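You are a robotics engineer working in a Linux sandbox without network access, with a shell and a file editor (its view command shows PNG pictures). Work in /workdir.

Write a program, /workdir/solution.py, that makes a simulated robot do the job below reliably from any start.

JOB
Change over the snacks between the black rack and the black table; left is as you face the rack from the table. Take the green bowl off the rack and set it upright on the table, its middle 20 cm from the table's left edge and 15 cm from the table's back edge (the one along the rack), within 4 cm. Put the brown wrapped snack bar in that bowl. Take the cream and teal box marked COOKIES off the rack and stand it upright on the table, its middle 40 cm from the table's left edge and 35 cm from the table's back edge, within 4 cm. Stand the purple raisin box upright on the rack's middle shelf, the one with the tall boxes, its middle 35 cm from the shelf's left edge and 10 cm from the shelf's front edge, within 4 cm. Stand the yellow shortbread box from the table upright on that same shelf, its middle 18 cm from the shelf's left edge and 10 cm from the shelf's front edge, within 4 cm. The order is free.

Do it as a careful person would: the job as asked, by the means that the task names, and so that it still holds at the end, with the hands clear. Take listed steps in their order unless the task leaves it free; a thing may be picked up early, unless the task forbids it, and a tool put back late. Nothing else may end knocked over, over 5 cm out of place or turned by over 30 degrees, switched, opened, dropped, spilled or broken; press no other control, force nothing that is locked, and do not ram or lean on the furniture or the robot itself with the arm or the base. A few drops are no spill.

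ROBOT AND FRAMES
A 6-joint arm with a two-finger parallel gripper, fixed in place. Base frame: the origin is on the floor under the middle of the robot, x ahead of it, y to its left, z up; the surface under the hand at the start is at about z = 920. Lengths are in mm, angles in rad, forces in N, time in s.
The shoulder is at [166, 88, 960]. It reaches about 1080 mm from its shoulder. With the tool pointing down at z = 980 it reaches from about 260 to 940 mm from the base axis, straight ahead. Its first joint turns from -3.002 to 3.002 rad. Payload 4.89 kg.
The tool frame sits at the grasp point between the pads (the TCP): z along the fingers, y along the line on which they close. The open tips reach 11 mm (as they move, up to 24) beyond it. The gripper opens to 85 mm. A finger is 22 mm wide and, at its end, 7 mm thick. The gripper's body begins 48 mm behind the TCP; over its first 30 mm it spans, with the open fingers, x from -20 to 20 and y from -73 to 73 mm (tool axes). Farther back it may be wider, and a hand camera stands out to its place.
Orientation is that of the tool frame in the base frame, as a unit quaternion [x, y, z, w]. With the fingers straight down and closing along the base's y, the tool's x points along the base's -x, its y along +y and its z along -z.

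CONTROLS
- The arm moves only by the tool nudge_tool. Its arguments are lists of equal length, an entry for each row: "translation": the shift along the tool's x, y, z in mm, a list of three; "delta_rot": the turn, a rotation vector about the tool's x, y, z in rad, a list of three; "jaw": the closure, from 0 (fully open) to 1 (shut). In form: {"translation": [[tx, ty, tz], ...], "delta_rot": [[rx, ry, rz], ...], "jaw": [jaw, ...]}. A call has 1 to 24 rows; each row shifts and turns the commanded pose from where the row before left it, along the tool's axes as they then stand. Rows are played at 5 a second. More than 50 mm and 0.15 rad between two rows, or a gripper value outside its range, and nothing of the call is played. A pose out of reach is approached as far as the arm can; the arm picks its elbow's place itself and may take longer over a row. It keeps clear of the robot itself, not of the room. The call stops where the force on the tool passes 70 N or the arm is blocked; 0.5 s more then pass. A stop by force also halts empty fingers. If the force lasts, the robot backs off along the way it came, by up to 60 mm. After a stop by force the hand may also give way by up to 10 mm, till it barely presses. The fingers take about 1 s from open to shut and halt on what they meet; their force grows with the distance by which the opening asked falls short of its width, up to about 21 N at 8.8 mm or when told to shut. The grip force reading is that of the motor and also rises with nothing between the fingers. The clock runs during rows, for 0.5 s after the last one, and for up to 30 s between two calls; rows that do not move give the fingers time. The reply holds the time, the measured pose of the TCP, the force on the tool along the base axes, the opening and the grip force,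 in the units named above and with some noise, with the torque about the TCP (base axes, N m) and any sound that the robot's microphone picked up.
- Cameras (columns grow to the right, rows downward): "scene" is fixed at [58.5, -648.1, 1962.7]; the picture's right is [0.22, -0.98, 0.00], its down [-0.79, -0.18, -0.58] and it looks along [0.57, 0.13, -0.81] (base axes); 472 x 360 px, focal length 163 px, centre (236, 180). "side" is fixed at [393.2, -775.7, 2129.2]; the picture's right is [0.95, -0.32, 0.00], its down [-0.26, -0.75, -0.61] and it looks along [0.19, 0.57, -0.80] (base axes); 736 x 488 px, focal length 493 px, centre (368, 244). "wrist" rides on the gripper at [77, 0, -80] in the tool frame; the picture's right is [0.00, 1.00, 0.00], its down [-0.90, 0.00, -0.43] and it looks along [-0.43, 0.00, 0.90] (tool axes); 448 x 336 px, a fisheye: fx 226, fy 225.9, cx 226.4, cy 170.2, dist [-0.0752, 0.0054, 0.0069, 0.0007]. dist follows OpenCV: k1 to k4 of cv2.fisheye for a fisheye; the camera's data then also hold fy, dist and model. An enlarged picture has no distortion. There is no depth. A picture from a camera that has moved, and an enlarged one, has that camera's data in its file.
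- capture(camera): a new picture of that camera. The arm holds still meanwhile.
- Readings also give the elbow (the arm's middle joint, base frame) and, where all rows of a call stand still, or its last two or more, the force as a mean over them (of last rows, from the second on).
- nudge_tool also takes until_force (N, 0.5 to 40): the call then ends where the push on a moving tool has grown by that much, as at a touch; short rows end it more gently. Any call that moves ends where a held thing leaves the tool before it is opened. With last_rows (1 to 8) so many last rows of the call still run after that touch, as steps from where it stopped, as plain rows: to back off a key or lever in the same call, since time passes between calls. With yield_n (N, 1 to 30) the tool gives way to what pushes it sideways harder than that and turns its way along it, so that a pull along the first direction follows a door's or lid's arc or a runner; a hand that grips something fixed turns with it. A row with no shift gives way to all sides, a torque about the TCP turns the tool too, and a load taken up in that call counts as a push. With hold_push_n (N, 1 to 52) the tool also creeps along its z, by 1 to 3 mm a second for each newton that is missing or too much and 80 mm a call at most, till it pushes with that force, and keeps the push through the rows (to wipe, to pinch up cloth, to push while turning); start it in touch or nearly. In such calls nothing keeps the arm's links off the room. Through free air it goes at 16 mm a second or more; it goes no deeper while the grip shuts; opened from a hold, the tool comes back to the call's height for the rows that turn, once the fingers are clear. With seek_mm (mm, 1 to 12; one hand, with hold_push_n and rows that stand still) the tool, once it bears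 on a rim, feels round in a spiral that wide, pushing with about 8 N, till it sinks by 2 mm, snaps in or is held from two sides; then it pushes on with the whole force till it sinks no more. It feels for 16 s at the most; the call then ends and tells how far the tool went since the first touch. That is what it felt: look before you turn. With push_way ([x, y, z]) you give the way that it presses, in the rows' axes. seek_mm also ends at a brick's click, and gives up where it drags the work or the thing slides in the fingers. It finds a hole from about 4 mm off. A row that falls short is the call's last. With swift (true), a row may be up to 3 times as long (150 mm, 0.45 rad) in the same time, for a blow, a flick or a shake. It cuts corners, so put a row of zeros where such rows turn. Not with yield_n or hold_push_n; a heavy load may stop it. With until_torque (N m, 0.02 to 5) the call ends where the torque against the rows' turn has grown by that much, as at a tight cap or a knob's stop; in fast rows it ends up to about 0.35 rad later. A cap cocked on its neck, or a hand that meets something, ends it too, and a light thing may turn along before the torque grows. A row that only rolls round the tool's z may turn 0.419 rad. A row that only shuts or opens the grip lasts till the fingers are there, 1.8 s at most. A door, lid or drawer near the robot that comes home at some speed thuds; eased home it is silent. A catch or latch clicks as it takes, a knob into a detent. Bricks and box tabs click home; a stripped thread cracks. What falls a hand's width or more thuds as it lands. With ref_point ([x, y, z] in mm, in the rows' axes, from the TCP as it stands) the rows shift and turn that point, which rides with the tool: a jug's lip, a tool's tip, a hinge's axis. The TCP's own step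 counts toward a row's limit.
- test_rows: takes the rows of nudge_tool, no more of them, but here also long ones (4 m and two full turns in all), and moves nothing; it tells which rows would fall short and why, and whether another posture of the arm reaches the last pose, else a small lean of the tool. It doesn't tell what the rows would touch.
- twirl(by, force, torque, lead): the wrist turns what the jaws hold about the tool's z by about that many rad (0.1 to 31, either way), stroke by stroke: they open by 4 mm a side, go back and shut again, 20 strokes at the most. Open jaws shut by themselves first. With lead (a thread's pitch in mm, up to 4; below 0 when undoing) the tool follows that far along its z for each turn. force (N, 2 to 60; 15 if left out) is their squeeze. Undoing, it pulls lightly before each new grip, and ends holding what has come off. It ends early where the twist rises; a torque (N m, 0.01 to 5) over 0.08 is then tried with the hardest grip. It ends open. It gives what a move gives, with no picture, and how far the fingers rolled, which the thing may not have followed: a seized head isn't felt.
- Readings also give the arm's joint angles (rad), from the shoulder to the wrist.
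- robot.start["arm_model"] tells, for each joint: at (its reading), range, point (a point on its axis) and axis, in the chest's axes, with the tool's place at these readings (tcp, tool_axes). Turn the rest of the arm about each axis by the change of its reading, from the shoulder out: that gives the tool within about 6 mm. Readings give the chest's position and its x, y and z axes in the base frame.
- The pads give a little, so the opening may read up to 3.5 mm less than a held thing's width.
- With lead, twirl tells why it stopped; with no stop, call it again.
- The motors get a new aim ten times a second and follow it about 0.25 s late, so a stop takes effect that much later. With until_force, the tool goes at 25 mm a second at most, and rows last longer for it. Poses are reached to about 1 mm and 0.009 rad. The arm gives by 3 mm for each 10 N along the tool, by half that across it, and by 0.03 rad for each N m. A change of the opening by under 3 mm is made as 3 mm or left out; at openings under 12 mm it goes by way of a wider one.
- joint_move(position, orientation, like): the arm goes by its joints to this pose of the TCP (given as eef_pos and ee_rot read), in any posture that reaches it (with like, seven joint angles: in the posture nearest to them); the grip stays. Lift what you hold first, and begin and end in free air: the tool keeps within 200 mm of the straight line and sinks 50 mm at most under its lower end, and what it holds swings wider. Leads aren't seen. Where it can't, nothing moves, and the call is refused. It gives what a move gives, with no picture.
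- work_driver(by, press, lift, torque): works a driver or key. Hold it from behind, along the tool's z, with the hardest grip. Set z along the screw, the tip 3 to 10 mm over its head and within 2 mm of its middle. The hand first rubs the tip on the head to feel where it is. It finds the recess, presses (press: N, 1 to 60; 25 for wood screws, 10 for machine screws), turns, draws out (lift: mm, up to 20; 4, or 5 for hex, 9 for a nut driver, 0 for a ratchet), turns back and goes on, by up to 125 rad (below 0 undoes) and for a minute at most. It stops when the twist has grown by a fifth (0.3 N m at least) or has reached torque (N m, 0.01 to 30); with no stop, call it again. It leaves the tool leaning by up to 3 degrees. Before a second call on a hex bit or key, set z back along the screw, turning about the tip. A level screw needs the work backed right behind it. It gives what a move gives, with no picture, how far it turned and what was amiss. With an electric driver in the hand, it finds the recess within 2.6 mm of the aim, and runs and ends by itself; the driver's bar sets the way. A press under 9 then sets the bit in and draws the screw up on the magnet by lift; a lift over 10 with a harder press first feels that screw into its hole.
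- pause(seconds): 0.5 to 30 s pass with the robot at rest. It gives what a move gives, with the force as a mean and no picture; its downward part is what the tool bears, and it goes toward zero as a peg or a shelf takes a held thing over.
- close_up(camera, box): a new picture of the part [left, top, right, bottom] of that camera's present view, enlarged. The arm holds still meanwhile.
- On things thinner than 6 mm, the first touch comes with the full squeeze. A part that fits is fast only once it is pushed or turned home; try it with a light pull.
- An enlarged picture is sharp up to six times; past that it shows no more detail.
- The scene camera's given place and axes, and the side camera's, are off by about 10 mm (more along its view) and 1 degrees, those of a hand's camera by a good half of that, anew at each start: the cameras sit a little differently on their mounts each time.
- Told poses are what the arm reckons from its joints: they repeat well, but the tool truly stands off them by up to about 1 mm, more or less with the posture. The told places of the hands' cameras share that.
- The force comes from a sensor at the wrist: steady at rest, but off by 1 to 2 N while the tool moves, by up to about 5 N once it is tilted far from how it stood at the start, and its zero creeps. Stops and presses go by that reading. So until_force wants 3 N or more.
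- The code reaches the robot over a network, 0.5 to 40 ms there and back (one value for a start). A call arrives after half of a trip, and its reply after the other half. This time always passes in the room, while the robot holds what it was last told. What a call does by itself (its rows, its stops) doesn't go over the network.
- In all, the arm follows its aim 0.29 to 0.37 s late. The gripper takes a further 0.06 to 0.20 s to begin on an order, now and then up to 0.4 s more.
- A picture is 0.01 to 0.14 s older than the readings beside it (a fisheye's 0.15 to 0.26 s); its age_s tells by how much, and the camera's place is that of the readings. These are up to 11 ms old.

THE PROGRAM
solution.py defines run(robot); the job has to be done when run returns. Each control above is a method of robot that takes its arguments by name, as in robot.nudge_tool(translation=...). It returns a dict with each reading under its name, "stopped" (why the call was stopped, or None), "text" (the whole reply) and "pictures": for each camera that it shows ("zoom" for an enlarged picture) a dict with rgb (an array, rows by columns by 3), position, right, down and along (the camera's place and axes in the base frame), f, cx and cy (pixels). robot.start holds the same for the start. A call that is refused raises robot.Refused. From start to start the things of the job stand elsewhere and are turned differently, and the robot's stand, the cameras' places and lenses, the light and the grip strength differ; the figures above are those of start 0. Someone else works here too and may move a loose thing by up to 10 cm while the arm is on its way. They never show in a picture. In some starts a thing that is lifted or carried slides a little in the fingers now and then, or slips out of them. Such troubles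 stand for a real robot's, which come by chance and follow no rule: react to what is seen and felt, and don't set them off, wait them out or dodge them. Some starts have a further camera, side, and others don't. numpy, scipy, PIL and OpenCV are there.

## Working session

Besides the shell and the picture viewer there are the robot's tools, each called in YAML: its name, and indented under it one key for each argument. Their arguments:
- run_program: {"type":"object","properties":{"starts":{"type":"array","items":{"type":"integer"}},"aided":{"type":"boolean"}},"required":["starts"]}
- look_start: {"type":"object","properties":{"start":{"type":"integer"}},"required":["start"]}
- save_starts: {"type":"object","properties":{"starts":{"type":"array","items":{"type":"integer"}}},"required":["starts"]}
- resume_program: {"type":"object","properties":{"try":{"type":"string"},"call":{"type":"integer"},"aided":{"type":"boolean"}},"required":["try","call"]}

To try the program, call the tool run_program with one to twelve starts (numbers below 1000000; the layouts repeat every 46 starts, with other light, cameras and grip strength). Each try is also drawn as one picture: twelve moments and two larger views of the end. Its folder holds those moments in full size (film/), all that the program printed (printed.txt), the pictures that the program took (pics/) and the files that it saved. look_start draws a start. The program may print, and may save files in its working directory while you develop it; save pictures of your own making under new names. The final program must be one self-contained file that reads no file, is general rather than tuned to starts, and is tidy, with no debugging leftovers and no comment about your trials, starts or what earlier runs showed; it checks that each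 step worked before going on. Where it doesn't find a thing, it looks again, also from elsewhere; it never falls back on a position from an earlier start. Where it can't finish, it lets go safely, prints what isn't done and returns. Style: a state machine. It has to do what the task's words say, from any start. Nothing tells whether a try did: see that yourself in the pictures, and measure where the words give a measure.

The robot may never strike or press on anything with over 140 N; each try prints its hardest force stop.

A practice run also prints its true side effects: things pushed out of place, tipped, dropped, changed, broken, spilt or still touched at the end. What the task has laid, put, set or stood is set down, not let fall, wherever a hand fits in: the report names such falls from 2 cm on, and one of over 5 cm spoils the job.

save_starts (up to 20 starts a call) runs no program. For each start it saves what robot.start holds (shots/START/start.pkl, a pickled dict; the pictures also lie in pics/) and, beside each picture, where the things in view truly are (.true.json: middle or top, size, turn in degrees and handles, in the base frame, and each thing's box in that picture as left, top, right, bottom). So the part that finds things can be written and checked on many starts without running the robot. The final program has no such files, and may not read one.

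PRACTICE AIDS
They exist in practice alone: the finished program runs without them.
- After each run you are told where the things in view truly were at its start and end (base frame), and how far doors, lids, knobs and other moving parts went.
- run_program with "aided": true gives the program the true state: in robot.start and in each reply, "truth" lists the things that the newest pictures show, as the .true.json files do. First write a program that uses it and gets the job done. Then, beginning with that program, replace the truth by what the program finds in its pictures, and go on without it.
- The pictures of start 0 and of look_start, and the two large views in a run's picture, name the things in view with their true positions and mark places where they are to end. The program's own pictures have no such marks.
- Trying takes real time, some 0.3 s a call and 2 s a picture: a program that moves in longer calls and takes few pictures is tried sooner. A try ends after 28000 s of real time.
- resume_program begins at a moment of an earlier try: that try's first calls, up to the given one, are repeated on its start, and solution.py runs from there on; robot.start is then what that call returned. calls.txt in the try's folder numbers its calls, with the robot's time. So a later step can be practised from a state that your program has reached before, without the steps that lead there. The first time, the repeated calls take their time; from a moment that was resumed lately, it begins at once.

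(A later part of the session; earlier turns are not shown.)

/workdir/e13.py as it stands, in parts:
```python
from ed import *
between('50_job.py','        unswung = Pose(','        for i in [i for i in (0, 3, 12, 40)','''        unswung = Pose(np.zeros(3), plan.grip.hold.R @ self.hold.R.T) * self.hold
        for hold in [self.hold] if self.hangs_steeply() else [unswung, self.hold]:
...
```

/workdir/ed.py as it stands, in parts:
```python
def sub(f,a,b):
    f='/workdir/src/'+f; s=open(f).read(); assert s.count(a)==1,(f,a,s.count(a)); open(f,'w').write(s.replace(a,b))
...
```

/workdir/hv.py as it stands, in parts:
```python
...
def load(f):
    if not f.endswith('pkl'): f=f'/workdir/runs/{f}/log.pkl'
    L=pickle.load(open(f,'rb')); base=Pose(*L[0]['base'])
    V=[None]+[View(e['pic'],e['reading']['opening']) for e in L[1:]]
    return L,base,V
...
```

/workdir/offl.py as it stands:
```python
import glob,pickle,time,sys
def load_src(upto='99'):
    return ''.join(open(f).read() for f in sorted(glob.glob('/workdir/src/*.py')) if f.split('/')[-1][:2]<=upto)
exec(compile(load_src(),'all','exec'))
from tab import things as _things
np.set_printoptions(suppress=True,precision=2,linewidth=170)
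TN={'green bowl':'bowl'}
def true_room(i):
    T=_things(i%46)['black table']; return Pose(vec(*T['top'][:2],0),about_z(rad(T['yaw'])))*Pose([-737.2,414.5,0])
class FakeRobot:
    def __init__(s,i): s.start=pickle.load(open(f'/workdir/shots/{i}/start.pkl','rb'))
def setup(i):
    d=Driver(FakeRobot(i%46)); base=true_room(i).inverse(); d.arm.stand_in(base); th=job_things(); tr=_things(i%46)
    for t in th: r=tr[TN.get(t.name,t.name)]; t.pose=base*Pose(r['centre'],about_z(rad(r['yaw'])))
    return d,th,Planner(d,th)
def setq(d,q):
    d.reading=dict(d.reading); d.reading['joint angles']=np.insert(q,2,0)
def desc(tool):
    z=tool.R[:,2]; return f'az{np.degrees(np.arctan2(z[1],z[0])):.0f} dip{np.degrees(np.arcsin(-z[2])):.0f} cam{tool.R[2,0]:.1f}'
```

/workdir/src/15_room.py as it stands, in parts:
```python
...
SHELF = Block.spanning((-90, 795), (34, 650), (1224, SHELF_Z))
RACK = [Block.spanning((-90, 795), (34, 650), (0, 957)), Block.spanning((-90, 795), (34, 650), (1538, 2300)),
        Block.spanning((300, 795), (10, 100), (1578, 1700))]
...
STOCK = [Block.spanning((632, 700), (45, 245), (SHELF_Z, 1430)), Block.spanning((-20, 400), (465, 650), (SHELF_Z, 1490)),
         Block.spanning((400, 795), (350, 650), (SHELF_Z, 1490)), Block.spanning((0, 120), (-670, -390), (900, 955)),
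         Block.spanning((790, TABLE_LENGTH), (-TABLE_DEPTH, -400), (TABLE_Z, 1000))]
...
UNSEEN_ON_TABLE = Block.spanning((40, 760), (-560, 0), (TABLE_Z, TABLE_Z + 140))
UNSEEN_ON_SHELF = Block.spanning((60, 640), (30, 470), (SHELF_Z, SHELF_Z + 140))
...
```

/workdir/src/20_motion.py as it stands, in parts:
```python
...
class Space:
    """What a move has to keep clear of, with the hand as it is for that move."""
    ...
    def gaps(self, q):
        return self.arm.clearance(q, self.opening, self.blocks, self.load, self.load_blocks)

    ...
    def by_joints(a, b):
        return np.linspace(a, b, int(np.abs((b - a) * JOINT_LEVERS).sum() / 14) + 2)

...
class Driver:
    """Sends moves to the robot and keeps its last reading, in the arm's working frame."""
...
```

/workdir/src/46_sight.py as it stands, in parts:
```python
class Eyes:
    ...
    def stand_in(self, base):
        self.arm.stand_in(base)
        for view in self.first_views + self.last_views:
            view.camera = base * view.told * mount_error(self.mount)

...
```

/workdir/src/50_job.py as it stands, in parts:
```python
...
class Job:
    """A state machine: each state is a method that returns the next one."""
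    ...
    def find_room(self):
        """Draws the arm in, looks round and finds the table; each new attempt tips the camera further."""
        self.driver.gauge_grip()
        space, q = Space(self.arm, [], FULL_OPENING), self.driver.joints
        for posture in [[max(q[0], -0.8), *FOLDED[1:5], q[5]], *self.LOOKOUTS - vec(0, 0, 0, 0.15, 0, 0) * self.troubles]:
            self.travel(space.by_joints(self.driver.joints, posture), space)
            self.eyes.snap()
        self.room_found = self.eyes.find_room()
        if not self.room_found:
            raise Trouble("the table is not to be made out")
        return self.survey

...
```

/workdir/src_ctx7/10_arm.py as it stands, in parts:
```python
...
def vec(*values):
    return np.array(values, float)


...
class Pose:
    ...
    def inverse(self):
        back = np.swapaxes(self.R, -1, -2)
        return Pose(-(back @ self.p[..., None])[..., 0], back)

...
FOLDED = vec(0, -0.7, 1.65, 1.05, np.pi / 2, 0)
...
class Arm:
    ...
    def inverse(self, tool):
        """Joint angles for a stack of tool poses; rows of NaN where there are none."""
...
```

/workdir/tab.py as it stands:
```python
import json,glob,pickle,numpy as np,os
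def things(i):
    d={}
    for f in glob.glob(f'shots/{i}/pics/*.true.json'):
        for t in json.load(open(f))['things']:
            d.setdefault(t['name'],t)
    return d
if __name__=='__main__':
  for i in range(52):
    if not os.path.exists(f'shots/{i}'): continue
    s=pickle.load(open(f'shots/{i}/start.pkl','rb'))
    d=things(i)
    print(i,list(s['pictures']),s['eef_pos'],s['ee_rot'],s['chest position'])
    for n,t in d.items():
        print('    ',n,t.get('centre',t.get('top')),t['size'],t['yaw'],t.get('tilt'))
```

View /workdir/runs/058_start257/film.png

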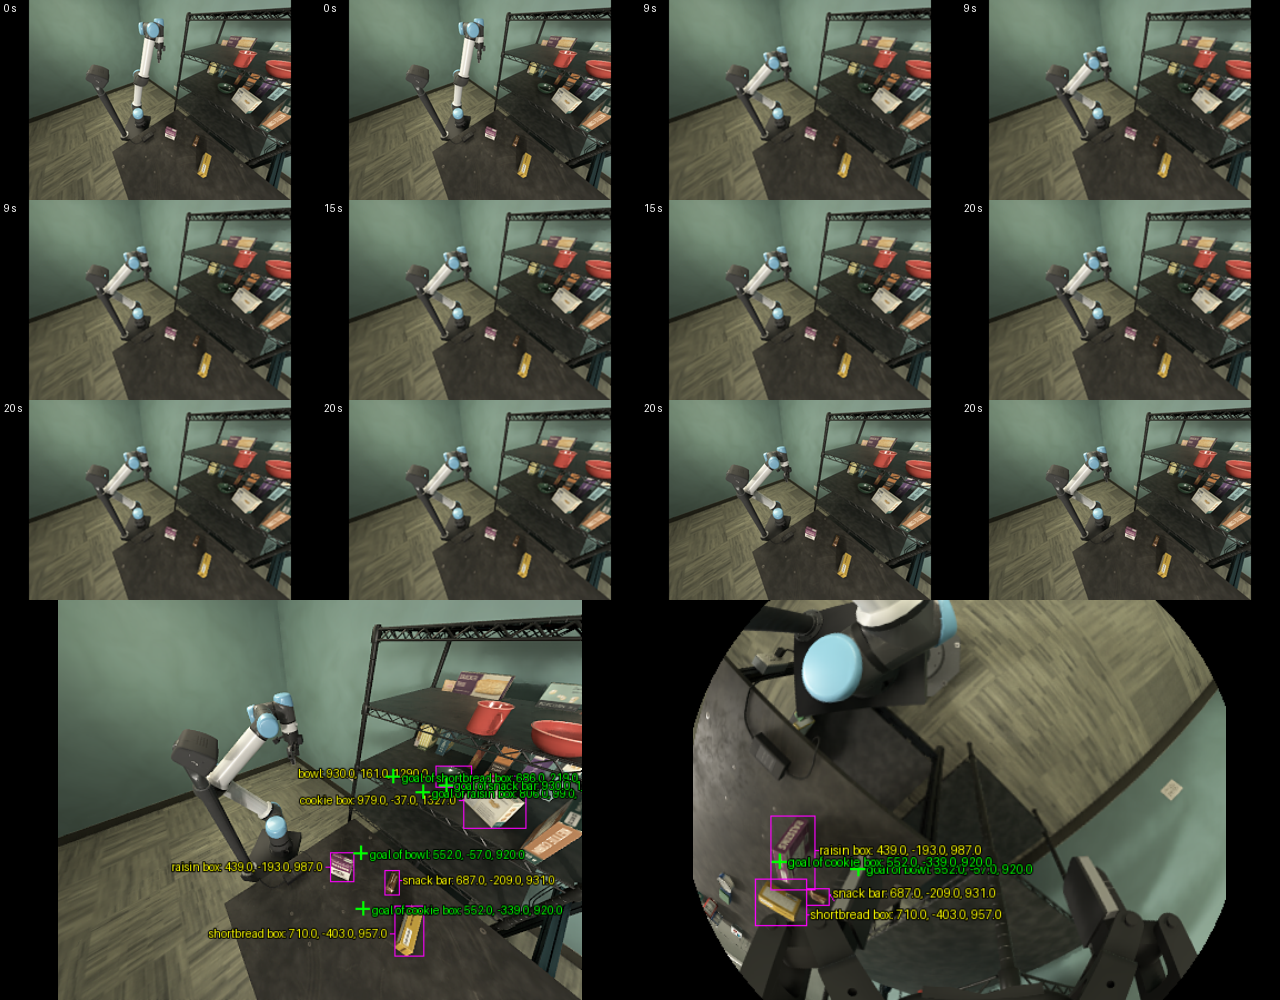

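```bash
cd /workdir && cat > q1.py <<'E'
from offl import *
import os
ids=sorted(int(x) for x in os.listdir('shots') if x.isdigit())
rows={}
for i in ids:
    d=Driver(FakeRobot(i)); q=d.joints
    rows.setdefault(i%46,[]).append(q)
for l in sorted(rows):
    Q=np.array(rows[l]); q=Q[0]
    d=Driver(FakeRobot(l)); sp=Space(d.arm,[],85.)
    g0=sp.gaps(sp.by_joints(q,[max(q[0],-.8),*FOLDED[1:5],q[5]])).min()
    base=true_room(l).inverse()
    print(l,len(Q),q,'spread',np.ptp(Q,axis=0).max().round(2),'gap %.0f'%g0,'baseyaw %.0f'%np.degrees(base.yaw))
E
python q1.py
```

```text
0 4 [-0.88  0.16  0.19  0.36  1.57 -0.87] spread 0.91 gap 24 baseyaw 45
1 4 [-0.27 -0.15  1.49  1.34  1.57 -0.27] spread 1.45 gap 51 baseyaw 90
2 4 [-1.29  0.23  0.08  0.32  1.57 -1.29] spread 0.8 gap 24 baseyaw 45
3 4 [-1.28  0.25  0.04  0.29  1.57 -1.28] spread 1.28 gap 24 baseyaw 45
4 4 [ 0.09 -0.04  1.39  1.35  1.57  0.09] spread 1.18 gap 51 baseyaw 90
5 4 [-0.07  0.15  0.21  0.36  1.57 -0.07] spread 1.05 gap 58 baseyaw 45
6 3 [-0.07  0.15  0.21  0.36  1.57 -0.07] spread 0.54 gap 58 baseyaw 45
7 3 [ 0.03 -0.06  1.41  1.35  1.57  0.03] spread 1.23 gap 55 baseyaw 0
8 3 [-0.18 -0.13  1.47  1.34  1.57 -0.18] spread 1.29 gap 55 baseyaw 45
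9 3 [ 0.07 -0.35  1.63  1.28  1.57  0.07] spread 1.44 gap 52 baseyaw 45
10 3 [-0.93  0.17  0.18  0.35  1.57 -0.93] spread 1.08 gap 24 baseyaw 45
11 3 [0.14 0.17 0.17 0.35 1.57 0.14] spread 0.93 gap 43 baseyaw 45
12 3 [0.02 0.16 0.19 0.36 1.57 0.02] spread 1.29 gap 54 baseyaw 45
13 3 [0.04 0.16 0.19 0.35 1.57 0.04] spread 0.64 gap 52 baseyaw 45
14 3 [-0.18 -0.42  1.67  1.25  1.57 -0.18] spread 0.0 gap 55 baseyaw 45
15 3 [-1.33  0.26  0.04  0.3   1.57 -1.34] spread 1.39 gap 24 baseyaw 45
16 3 [-0.41  0.14  0.23  0.36  1.57 -0.41] spread 1.25 gap 44 baseyaw 45
17 3 [-0.13  0.15  0.21  0.36  1.57 -0.14] spread 0.28 gap 57 baseyaw 45
18 3 [-1.2   0.23  0.09  0.31  1.57 -1.2 ] spread 1.0 gap 24 baseyaw 45
19 3 [0.07 0.17 0.19 0.35 1.57 0.07] spread 1.43 gap 49 baseyaw 45
20 3 [-1.19  0.22  0.1   0.32  1.57 -1.19] spread 0.2 gap 24 baseyaw 45
21 3 [-0.26  0.14  0.22  0.36  1.57 -0.26] spread 1.02 gap 51 baseyaw 45
22 3 [0.17 0.18 0.17 0.35 1.57 0.17] spread 1.56 gap 40 baseyaw 45
23 3 [-1.19  0.22  0.09  0.32  1.57 -1.19] spread 1.32 gap 24 baseyaw 45
24 3 [-1.17  0.22  0.1   0.32  1.57 -1.18] spread 1.48 gap 24 baseyaw 45
25 3 [-0.48  0.14  0.23  0.36  1.57 -0.48] spread 0.67 gap 40 baseyaw 45
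26 3 [-1.22  0.23  0.07  0.31  1.57 -1.22] spread 0.64 gap 24 baseyaw 90
27 3 [-1.06  0.19  0.15  0.34  1.57 -1.06] spread 0.97 gap 24 baseyaw 45
28 3 [ 0.13 -0.33  1.62  1.29  1.57  0.13] spread 1.4 gap 48 baseyaw 0
29 3 [-0.17 -0.13  1.47  1.34  1.57 -0.17] spread 1.34 gap 55 baseyaw 45
30 3 [-0.86  0.16  0.2   0.36  1.57 -0.86] spread 1.37 gap 24 baseyaw 45
31 3 [-0.09 -0.1   1.44  1.34  1.57 -0.09] spread 1.27 gap 59 baseyaw 45
32 3 [-0.8   0.15  0.2   0.36  1.57 -0.8 ] spread 0.46 gap 24 baseyaw 45
33 3 [-0.06  0.15  0.21  0.36  1.57 -0.06] spread 0.87 gap 58 baseyaw 45
34 4 [-0.07  0.15  0.21  0.36  1.57 -0.07] spread 1.27 gap 58 baseyaw 45
35 4 [ 0.05 -0.06  1.4   1.35  1.57  0.05] spread 0.0 gap 54 baseyaw 90
36 4 [ 0.11 -0.04  1.39  1.35  1.57  0.11] spread 1.23 gap 50 baseyaw 0
37 4 [0.22 0.19 0.15 0.34 1.57 0.22] spread 1.53 gap 35 baseyaw 45
38 4 [-1.3   0.26  0.04  0.29  1.57 -1.29] spread 1.15 gap 24 baseyaw 45
39 4 [-0.79  0.15  0.2   0.36  1.57 -0.79] spread 0.82 gap 25 baseyaw 45
40 4 [-0.55  0.14  0.22  0.36  1.57 -0.55] spread 1.41 gap 36 baseyaw 45
41 4 [ 0.21 -0.3   1.6   1.3   1.57  0.21] spread 0.0 gap 42 baseyaw 0
42 3 [-0.18 -0.42  1.67  1.25  1.57 -0.18] spread 1.46 gap 55 baseyaw 45
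43 3 [-1.33  0.26  0.04  0.3   1.57 -1.34] spread 0.77 gap 24 baseyaw 45
44 3 [0.13 0.17 0.18 0.35 1.57 0.13] spread 1.42 gap 44 baseyaw 45
45 3 [ 0.15 -0.02  1.37  1.35  1.57  0.15] spread 1.16 gap 46 baseyaw 90
```

```bash
cd /workdir && cat > q2.py <<'E'
from offl import *
import os
ids=sorted(int(x) for x in os.listdir('shots') if x.isdigit())
S=[(i,FakeRobot(i).start) for i in ids]
for f in glob.glob('runs/*/log.pkl'):
    try:
        n=int(f.split('start')[1].split('/')[0].split('_')[0]); 
        if n>=230 or os.path.getsize(f)<3e7:
            st=pickle.load(open(f,'rb'))[0]['start']
            if st['t']==0: S.append((n,st))
    except Exception as e: pass
R={}
for i,st in S:
    q=np.delete(np.array(st['joint angles']),2); R[i]=(q,np.array(st['eef_pos']))
pickle.dump(R,open('starts_q.pkl','wb'))
print(len(R))
for i,(q,p) in sorted(R.items(),key=lambda x:-x[1][0][0])[:25]: print(i,i%46,q,p,'yaw %.0f'%np.degrees(true_room(i).inverse().yaw))
print()
for i,(q,p) in sorted(R.items(),key=lambda x:x[1][0][0])[:8]: print(i,i%46,q,p,'yaw %.0f'%np.degrees(true_room(i).inverse().yaw))
Q=np.array([x[0] for x in R.values()]); print(Q.min(0),Q.max(0))
P=np.array([x[1] for x in R.values()]); print(P.min(0),P.max(0))
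E
python q2.py
```

```text
226
257 27 [0.49 0.26 0.04 0.29 1.57 0.48] [ 280.8  268.6 1504.5] yaw 45
261 31 [0.3  0.2  0.13 0.33 1.57 0.3 ] [ 318.5  221.4 1505.2] yaw 45
1036 24 [ 0.26 -0.29  1.59  1.3   1.57  0.26] [ 370.8  222.3 1229.4] yaw 45
1082 24 [ 0.26 -0.29  1.59  1.3   1.57  0.26] [ 370.5  222.4 1229.4] yaw 45
1056 44 [ 0.25 -0.29  1.59  1.3   1.57  0.25] [ 372.5  217.8 1229.6] yaw 45
182 44 [ 0.25 -0.29  1.59  1.3   1.57  0.25] [ 372.3  218.  1229.4] yaw 45
1018 6 [0.23 0.19 0.15 0.34 1.57 0.23] [ 331.1  202.4 1504.7] yaw 45
247 17 [0.23 0.19 0.15 0.34 1.57 0.22] [ 332.4  199.9 1504.9] yaw 45
37 37 [0.22 0.19 0.15 0.34 1.57 0.22] [ 333.7  198.6 1504.7] yaw 45
41 41 [ 0.21 -0.3   1.6   1.3   1.57  0.21] [ 375.   204.8 1230. ] yaw 0
1007 41 [ 0.21 -0.3   1.6   1.3   1.57  0.21] [ 375.   204.6 1229.6] yaw 0
1053 41 [ 0.21 -0.3   1.6   1.3   1.57  0.21] [ 375.2  205.  1229.8] yaw 0
1099 41 [ 0.21 -0.3   1.6   1.3   1.57  0.21] [ 375.3  204.9 1229.5] yaw 0
1048 36 [0.21 0.18 0.16 0.34 1.57 0.21] [ 335.5  194.7 1505.1] yaw 0
233 3 [0.19 0.18 0.16 0.35 1.57 0.19] [ 338.8  189.7 1504.9] yaw 45
1052 40 [ 0.18 -0.31  1.61  1.29  1.57  0.18] [ 377.4  193.6 1229.6] yaw 45
22 22 [0.17 0.18 0.17 0.35 1.57 0.17] [ 342.1  184.5 1504.8] yaw 45
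131 39 [0.17 0.18 0.17 0.35 1.57 0.16] [ 341.9  182.8 1505.4] yaw 45
45 45 [ 0.15 -0.02  1.37  1.35  1.57  0.15] [ 506.   205.7 1229.2] yaw 90
1057 45 [ 0.15 -0.02  1.37  1.35  1.57  0.15] [ 506.1  205.6 1229.9] yaw 90
91 45 [ 0.15 -0.02  1.37  1.35  1.57  0.15] [ 506.2  205.7 1229.1] yaw 90
137 45 [ 0.15 -0.02  1.37  1.35  1.57  0.15] [ 505.6  205.8 1229.4] yaw 90
1010 44 [0.15 0.18 0.17 0.35 1.57 0.15] [ 344.1  180.1 1504.8] yaw 45
1068 10 [0.15 0.18 0.17 0.35 1.57 0.15] [ 344.1  178.8 1505. ] yaw 45
1029 17 [0.15 0.17 0.17 0.35 1.57 0.14] [ 345.4  177.6 1504.8] yaw 45

1031 19 [-1.36  0.26  0.04  0.3   1.57 -1.36] [ 259.6 -287.7 1504.1] yaw 45
1061 3 [-1.35  0.26  0.04  0.3   1.57 -1.35] [ 261.1 -286.2 1504.2] yaw 45
15 15 [-1.33  0.26  0.04  0.3   1.57 -1.34] [ 265.6 -282.  1504.7] yaw 45
43 43 [-1.33  0.26  0.04  0.3   1.57 -1.34] [ 265.1 -283.  1504.5] yaw 45
1013 1 [-1.33  0.26  0.04  0.3   1.57 -1.33] [ 268.3 -280.  1504.6] yaw 90
110 18 [-1.32  0.26  0.04  0.3   1.57 -1.32] [ 268.9 -279.8 1504. ] yaw 45
262 32 [-1.31  0.26  0.04  0.3   1.57 -1.31] [ 272.1 -276.5 1504.1] yaw 45
1049 37 [-1.31  0.26  0.04  0.3   1.57 -1.31] [ 272.6 -276.2 1504.5] yaw 45
[-1.36 -0.43  0.04  0.29  1.57 -1.36] [0.49 0.26 1.68 1.35 1.57 0.48]
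[ 259.6 -287.7 1228.3] [ 511.6  268.6 1505.9]
```

```bash
cd /workdir && cat > q3.py <<'E'
from offl import *
R=pickle.load(open('starts_q.pkl','rb'))
for hi in (9,0.2,0.1,0.0):
    out=[]
    for i,(q,p) in R.items():
        d=Driver(FakeRobot(i%46)); d.arm.stand_in(true_room(i).inverse())
        own=Space(d.arm,[],85.); sp=Space(d.arm,[SHELF]+RACK+STOCK+[UNSEEN_ON_TABLE,UNSEEN_ON_SHELF],85.)
        goal=np.array([np.clip(q[0],-.8,hi),*FOLDED[1:5],q[5]])
        path=np.concatenate([own.by_joints(q,goal),own.by_joints(goal,Job.LOOKOUTS[0])])
        d.arm.own_blocks,keep=[],d.arm.own_blocks
        g=sp.gaps(path); d.arm.own_blocks=keep
        out.append((i,own.gaps(path).min(),g.min(),g[0]))
    out=np.array(out); print(hi,'own',out[np.argsort(out[:,1])[:4]][:,:2].tolist(),'\n   room',out[np.argsort(out[:,2])[:6]][:,[0,2,3]].round().tolist())
# model gap at the stalled posture
d=Driver(FakeRobot(27)); print(Space(d.arm,[],85.).gaps(np.array([[0.48,-0.59,1.47,0.96,1.57,0.48],Job.LOOKOUTS[0],[.3,*FOLDED[1:]]])))
E
python q3.py
```

```text
9 own [[257.0, 6.176188708044322], [1061.0, 23.405856417953245], [1031.0, 23.479089086115906], [15.0, 23.529979380198128]] 
   room [[114.0, 3.0, 3.0], [250.0, 5.0, 5.0], [1042.0, 14.0, 15.0], [1052.0, 14.0, 14.0], [252.0, 17.0, 17.0], [1034.0, 18.0, 18.0]]
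0.2 own [[1061.0, 23.405856417953245], [1031.0, 23.479089086115906], [15.0, 23.529979380198128], [43.0, 23.54676551430657]] 
   room [[114.0, 3.0, 3.0], [250.0, 5.0, 5.0], [1042.0, 14.0, 15.0], [1052.0, 14.0, 14.0], [252.0, 17.0, 17.0], [1034.0, 18.0, 18.0]]
0.1 own [[1061.0, 23.405856417953245], [1031.0, 23.479089086115906], [15.0, 23.529979380198128], [43.0, 23.54676551430657]] 
   room [[114.0, 3.0, 3.0], [250.0, 5.0, 5.0], [1042.0, 14.0, 15.0], [1052.0, 14.0, 14.0], [252.0, 17.0, 17.0], [1034.0, 18.0, 18.0]]
0.0 own [[1061.0, 23.405856417953245], [1031.0, 23.479089086115906], [15.0, 23.529979380198128], [43.0, 23.54676551430657]] 
   room [[114.0, 3.0, 3.0], [250.0, 5.0, 5.0], [1052.0, 14.0, 14.0], [1042.0, 14.0, 15.0], [252.0, 17.0, 17.0], [1034.0, 18.0, 18.0]]
[12.02 32.52 34.76]
```

```bash
cd /workdir && cp -r src src_ctx8 && python - <<'E'
from ed import *
sub('50_job.py','''        for posture in [[max(q[0], -0.8), *FOLDED[1:5], q[5]], *self.LOOKOUTS - vec(0, 0, 0, 0.15, 0, 0) * self.troubles]:
''','''        drawn_in = [np.clip(q[0], -0.8, 0.1), *FOLDED[1:5], q[5]]
        for posture in [drawn_in, *self.LOOKOUTS - vec(0, 0, 0, 0.15, 0, 0) * self.troubles]:
''')
E
sh mk.sh; cat mk.sh; sed -n 1,400p src/40_eyes.py
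```

```text
cat src/*.py dev_tail.py > solution.py; python -m py_compile solution.py


# ----------------------------------------------------------------------------
# Pictures
# ----------------------------------------------------------------------------
def pick(image, pixels):
    """Samples an image between its pixels."""
    flat = np.clip(pixels.reshape(-1, 2), -9, 9999).astype(np.float32)
    count = len(flat)
    flat = np.pad(flat, ((0, 1024 - count % 1024), (0, 0))).reshape(-1, 1024, 2)
    values = cv2.remap(image, flat, None, cv2.INTER_LINEAR, borderMode=cv2.BORDER_REPLICATE)
    return values.reshape(-1, *image.shape[2:])[:count].reshape(*pixels.shape[:-1], *image.shape[2:])


class View:
    """A picture with its camera. One from the hand knows which of its pixels show the hand itself."""

    def __init__(self, picture, opening=None):
        self.rgb = np.ascontiguousarray(picture["rgb"])
        self.told = Pose(picture["position"], np.stack([picture["right"], picture["down"], picture["along"]], 1))
        self.camera = self.told
        self.focal, self.centre = vec(picture["f"], picture.get("fy", picture["f"])), vec(picture["cx"], picture["cy"])
        self.angles = np.linspace(0, 1.45, 600)
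        if picture.get("model") == "fisheye":
            self.radii = self.angles * np.polyval([*picture["dist"][::-1], 1], self.angles ** 2)
        else:
            self.radii = np.tan(self.angles)
        self.free = np.zeros(self.rgb.shape[:2], np.float32)
        self.free[3:-3, 3:-3] = 1
        if opening is not None:
            self._mask_hand(opening)

    def _mask_hand(self, opening):
        rows, columns = np.indices(self.free.shape)
        rays = self.rays(np.stack([columns, rows], -1))
        balls = hand_balls(opening)
        for (*centre, _), radius in zip(balls, balls[:, 3] + 3):
            centre = (centre - CAMERA_ON_HAND.p) @ CAMERA_ON_HAND.R
            if centre[2] > radius:
                self.free[rays @ centre > np.sqrt(centre @ centre - radius ** 2)] = 0
        self.free[3:] = np.minimum.accumulate(self.free[3:], axis=0)
        self.free[np.hypot(columns - self.centre[0], rows - self.centre[1]) > 0.96 * self.focal[0]] = 0

    def project(self, points):
        local = (points - self.camera.p) @ self.camera.R
        off_axis = np.hypot(local[..., 0], local[..., 1]) + 1e-9
        radius = np.interp(np.arctan2(off_axis, local[..., 2]), self.angles, self.radii, right=99)
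        return local[..., :2] * (radius / off_axis)[..., None] * self.focal + self.centre

    def rays(self, pixels):
        """The directions of pixels in the camera's own frame."""
        offset = (pixels - self.centre) / self.focal
        angle = np.interp(np.linalg.norm(offset, axis=-1), self.radii, self.angles)[..., None]
        return np.concatenate([unit(offset) * np.sin(angle), np.cos(angle)], -1)

    def shows(self, points, blocks=()):
        """True for points that are in the picture and hidden neither by the hand nor by a block."""
        shown = pick(self.free, self.project(points)) > 0.99
        for block in blocks:
            shown[shown] = ~block.crosses(self.camera.p, points[shown])
        return shown

    @cached_property
    def tones(self):
        """The logarithm of the colours: shade and colour cast only shift it."""
        return np.log(cv2.GaussianBlur(self.rgb.astype(np.float32), (0, 0), 0.7) + 10)

    @cached_property
    def burnt(self):
        """For each colour of each pixel, whether it is too bright for the camera."""
        return np.clip((self.tones - np.float32(np.log(240))) * 12, 0, 1)

    @cached_property
    def greenness(self):
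        """How much greener each pixel is than the greyest parts of the picture."""
        green = cv2.GaussianBlur(self.tones @ np.float32([-0.35, 1, -0.65]), (0, 0), 1)
        return green - np.float32(np.percentile(green[self.free > 0], 12))

    @cached_property
    def features(self):
        grey = cv2.cvtColor(self.rgb, cv2.COLOR_RGB2GRAY)
        spots, marks = cv2.SIFT_create(600, contrastThreshold=0.012).detectAndCompute(grey, self.free.astype(np.uint8))
        return self.rays(np.array([spot.pt for spot in spots]).reshape(-1, 2)), marks


MOUNT_LIMITS = vec(24, 24, 24, 8, 8, 8)


def mount_error(values):
    """A shift, and a turn given by how far it moves a point 200 mm away."""
    return Pose(values[:3], rotation(values[3:6] / 200))


def calibrate(views, start):
    """How the hand camera sits off its told place, from features that several views have in common."""
    pairs = []
    for i, j in combinations(range(len(views)), 2):
        (rays_a, marks_a), (rays_b, marks_b) = views[i].features, views[j].features
        if min(len(rays_a), len(rays_b)) > 1 and np.linalg.norm(views[i].told.p - views[j].told.p) > 40:
            for best, second in cv2.BFMatcher().knnMatch(marks_a, marks_b, 2):
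                if best.distance < 0.78 * second.distance:
                    pairs.append((i, j, *rays_a[best.queryIdx], *rays_b[best.trainIdx]))
    if len(pairs) < 30:
        return start
    pairs = np.array(pairs)
    told = Pose([view.told.p for view in views], [view.told.R for view in views])
    first, second = pairs[:, :2].T.astype(int)

    def misses(values):
        cameras = told * mount_error(values)
        a, b = ((cameras.R[k] @ rays[..., None])[..., 0] for k, rays in ((first, pairs[:, 2:5]), (second, pairs[:, 5:])))
        baseline = unit(cameras.p[second] - cameras.p[first])
        across_a, across_b = np.cross(baseline, a), np.cross(baseline, b)
        off_plane = (across_a * b).sum(1) / np.sqrt((across_a ** 2 + across_b ** 2).sum(1) + 1e-3)
        return np.concatenate([views[0].focal[0] * off_plane, np.tile(values / 25, 3)])

    def solved(values, scales):
        for scale in scales:
            result = least_squares(misses, values, bounds=(-MOUNT_LIMITS, MOUNT_LIMITS), loss="cauchy", f_scale=scale)
            values = result.x
        return result

    results = solved(np.zeros(6), (3, 1, 0.4)), solved(np.zeros(6), (0.8, 0.4)), solved(0.99 * start, (0.4,))
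    return min(results, key=lambda result: result.cost).x


def find_table(views):
    """The base's rough pose in the room: the table is a grey oblong amid the green of floor and walls."""
    cell, count = 12.0, 360
    x, y = grid(*[(np.arange(count) - count / 2) * cell] * 2)
    plane = np.stack([x, y, 0 * x + TABLE_Z], 1).reshape(count, count, 3)
    plans = []
    for view in views:
        shown = view.shows(plane) & (np.linalg.norm(plane - view.camera.p, axis=-1) < 4 * (view.camera.p[2] - TABLE_Z))
        green = np.clip(pick(view.greenness, view.project(plane)), 0, 0.13)
        plans.append(np.where(shown, green, np.nan).astype(np.float32))
    long, deep = round(TABLE_LENGTH / cell), round(TABLE_DEPTH / cell)
    left, back = (count // 2 + a.astype(int) for a in grid(np.arange(8, 55), np.arange(0, deep)))
    right, front = left + long, back - deep
    found = []
    for yaw in rad(np.arange(0, 360, 2.0)):
        turn = cv2.getRotationMatrix2D((count / 2, count / 2), np.degrees(yaw), 1)
        turned = np.array([cv2.warpAffine(plan, turn, plan.shape, borderValue=np.nan) for plan in plans])
        rise_x, rise_y = (np.nansum(np.roll(turned, -2, axis) - np.roll(turned, 2, axis), 0) for axis in (1, 2))
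        ends, sides = np.cumsum(rise_x, 1), np.cumsum(rise_y, 0)
        floor = np.nansum(np.maximum(turned - 0.06, 0), 0).cumsum(0).cumsum(1)
        score = (ends[right, back] - ends[right, front] - ends[left, back] + ends[left, front]
                 + sides[right, back] - sides[left, back] - sides[right, front] + sides[left, front]
                 - 0.12 * (floor[right, back] - floor[left, back] - floor[right, front] + floor[left, front]))
        i = np.argmax(score)
        found.append((score[i], yaw, count / 2 - left[i], count / 2 - back[i]))
    _, yaw, x, y = max(found)
    return Pose(vec(x, y, 0) * cell, about_z(yaw))
```

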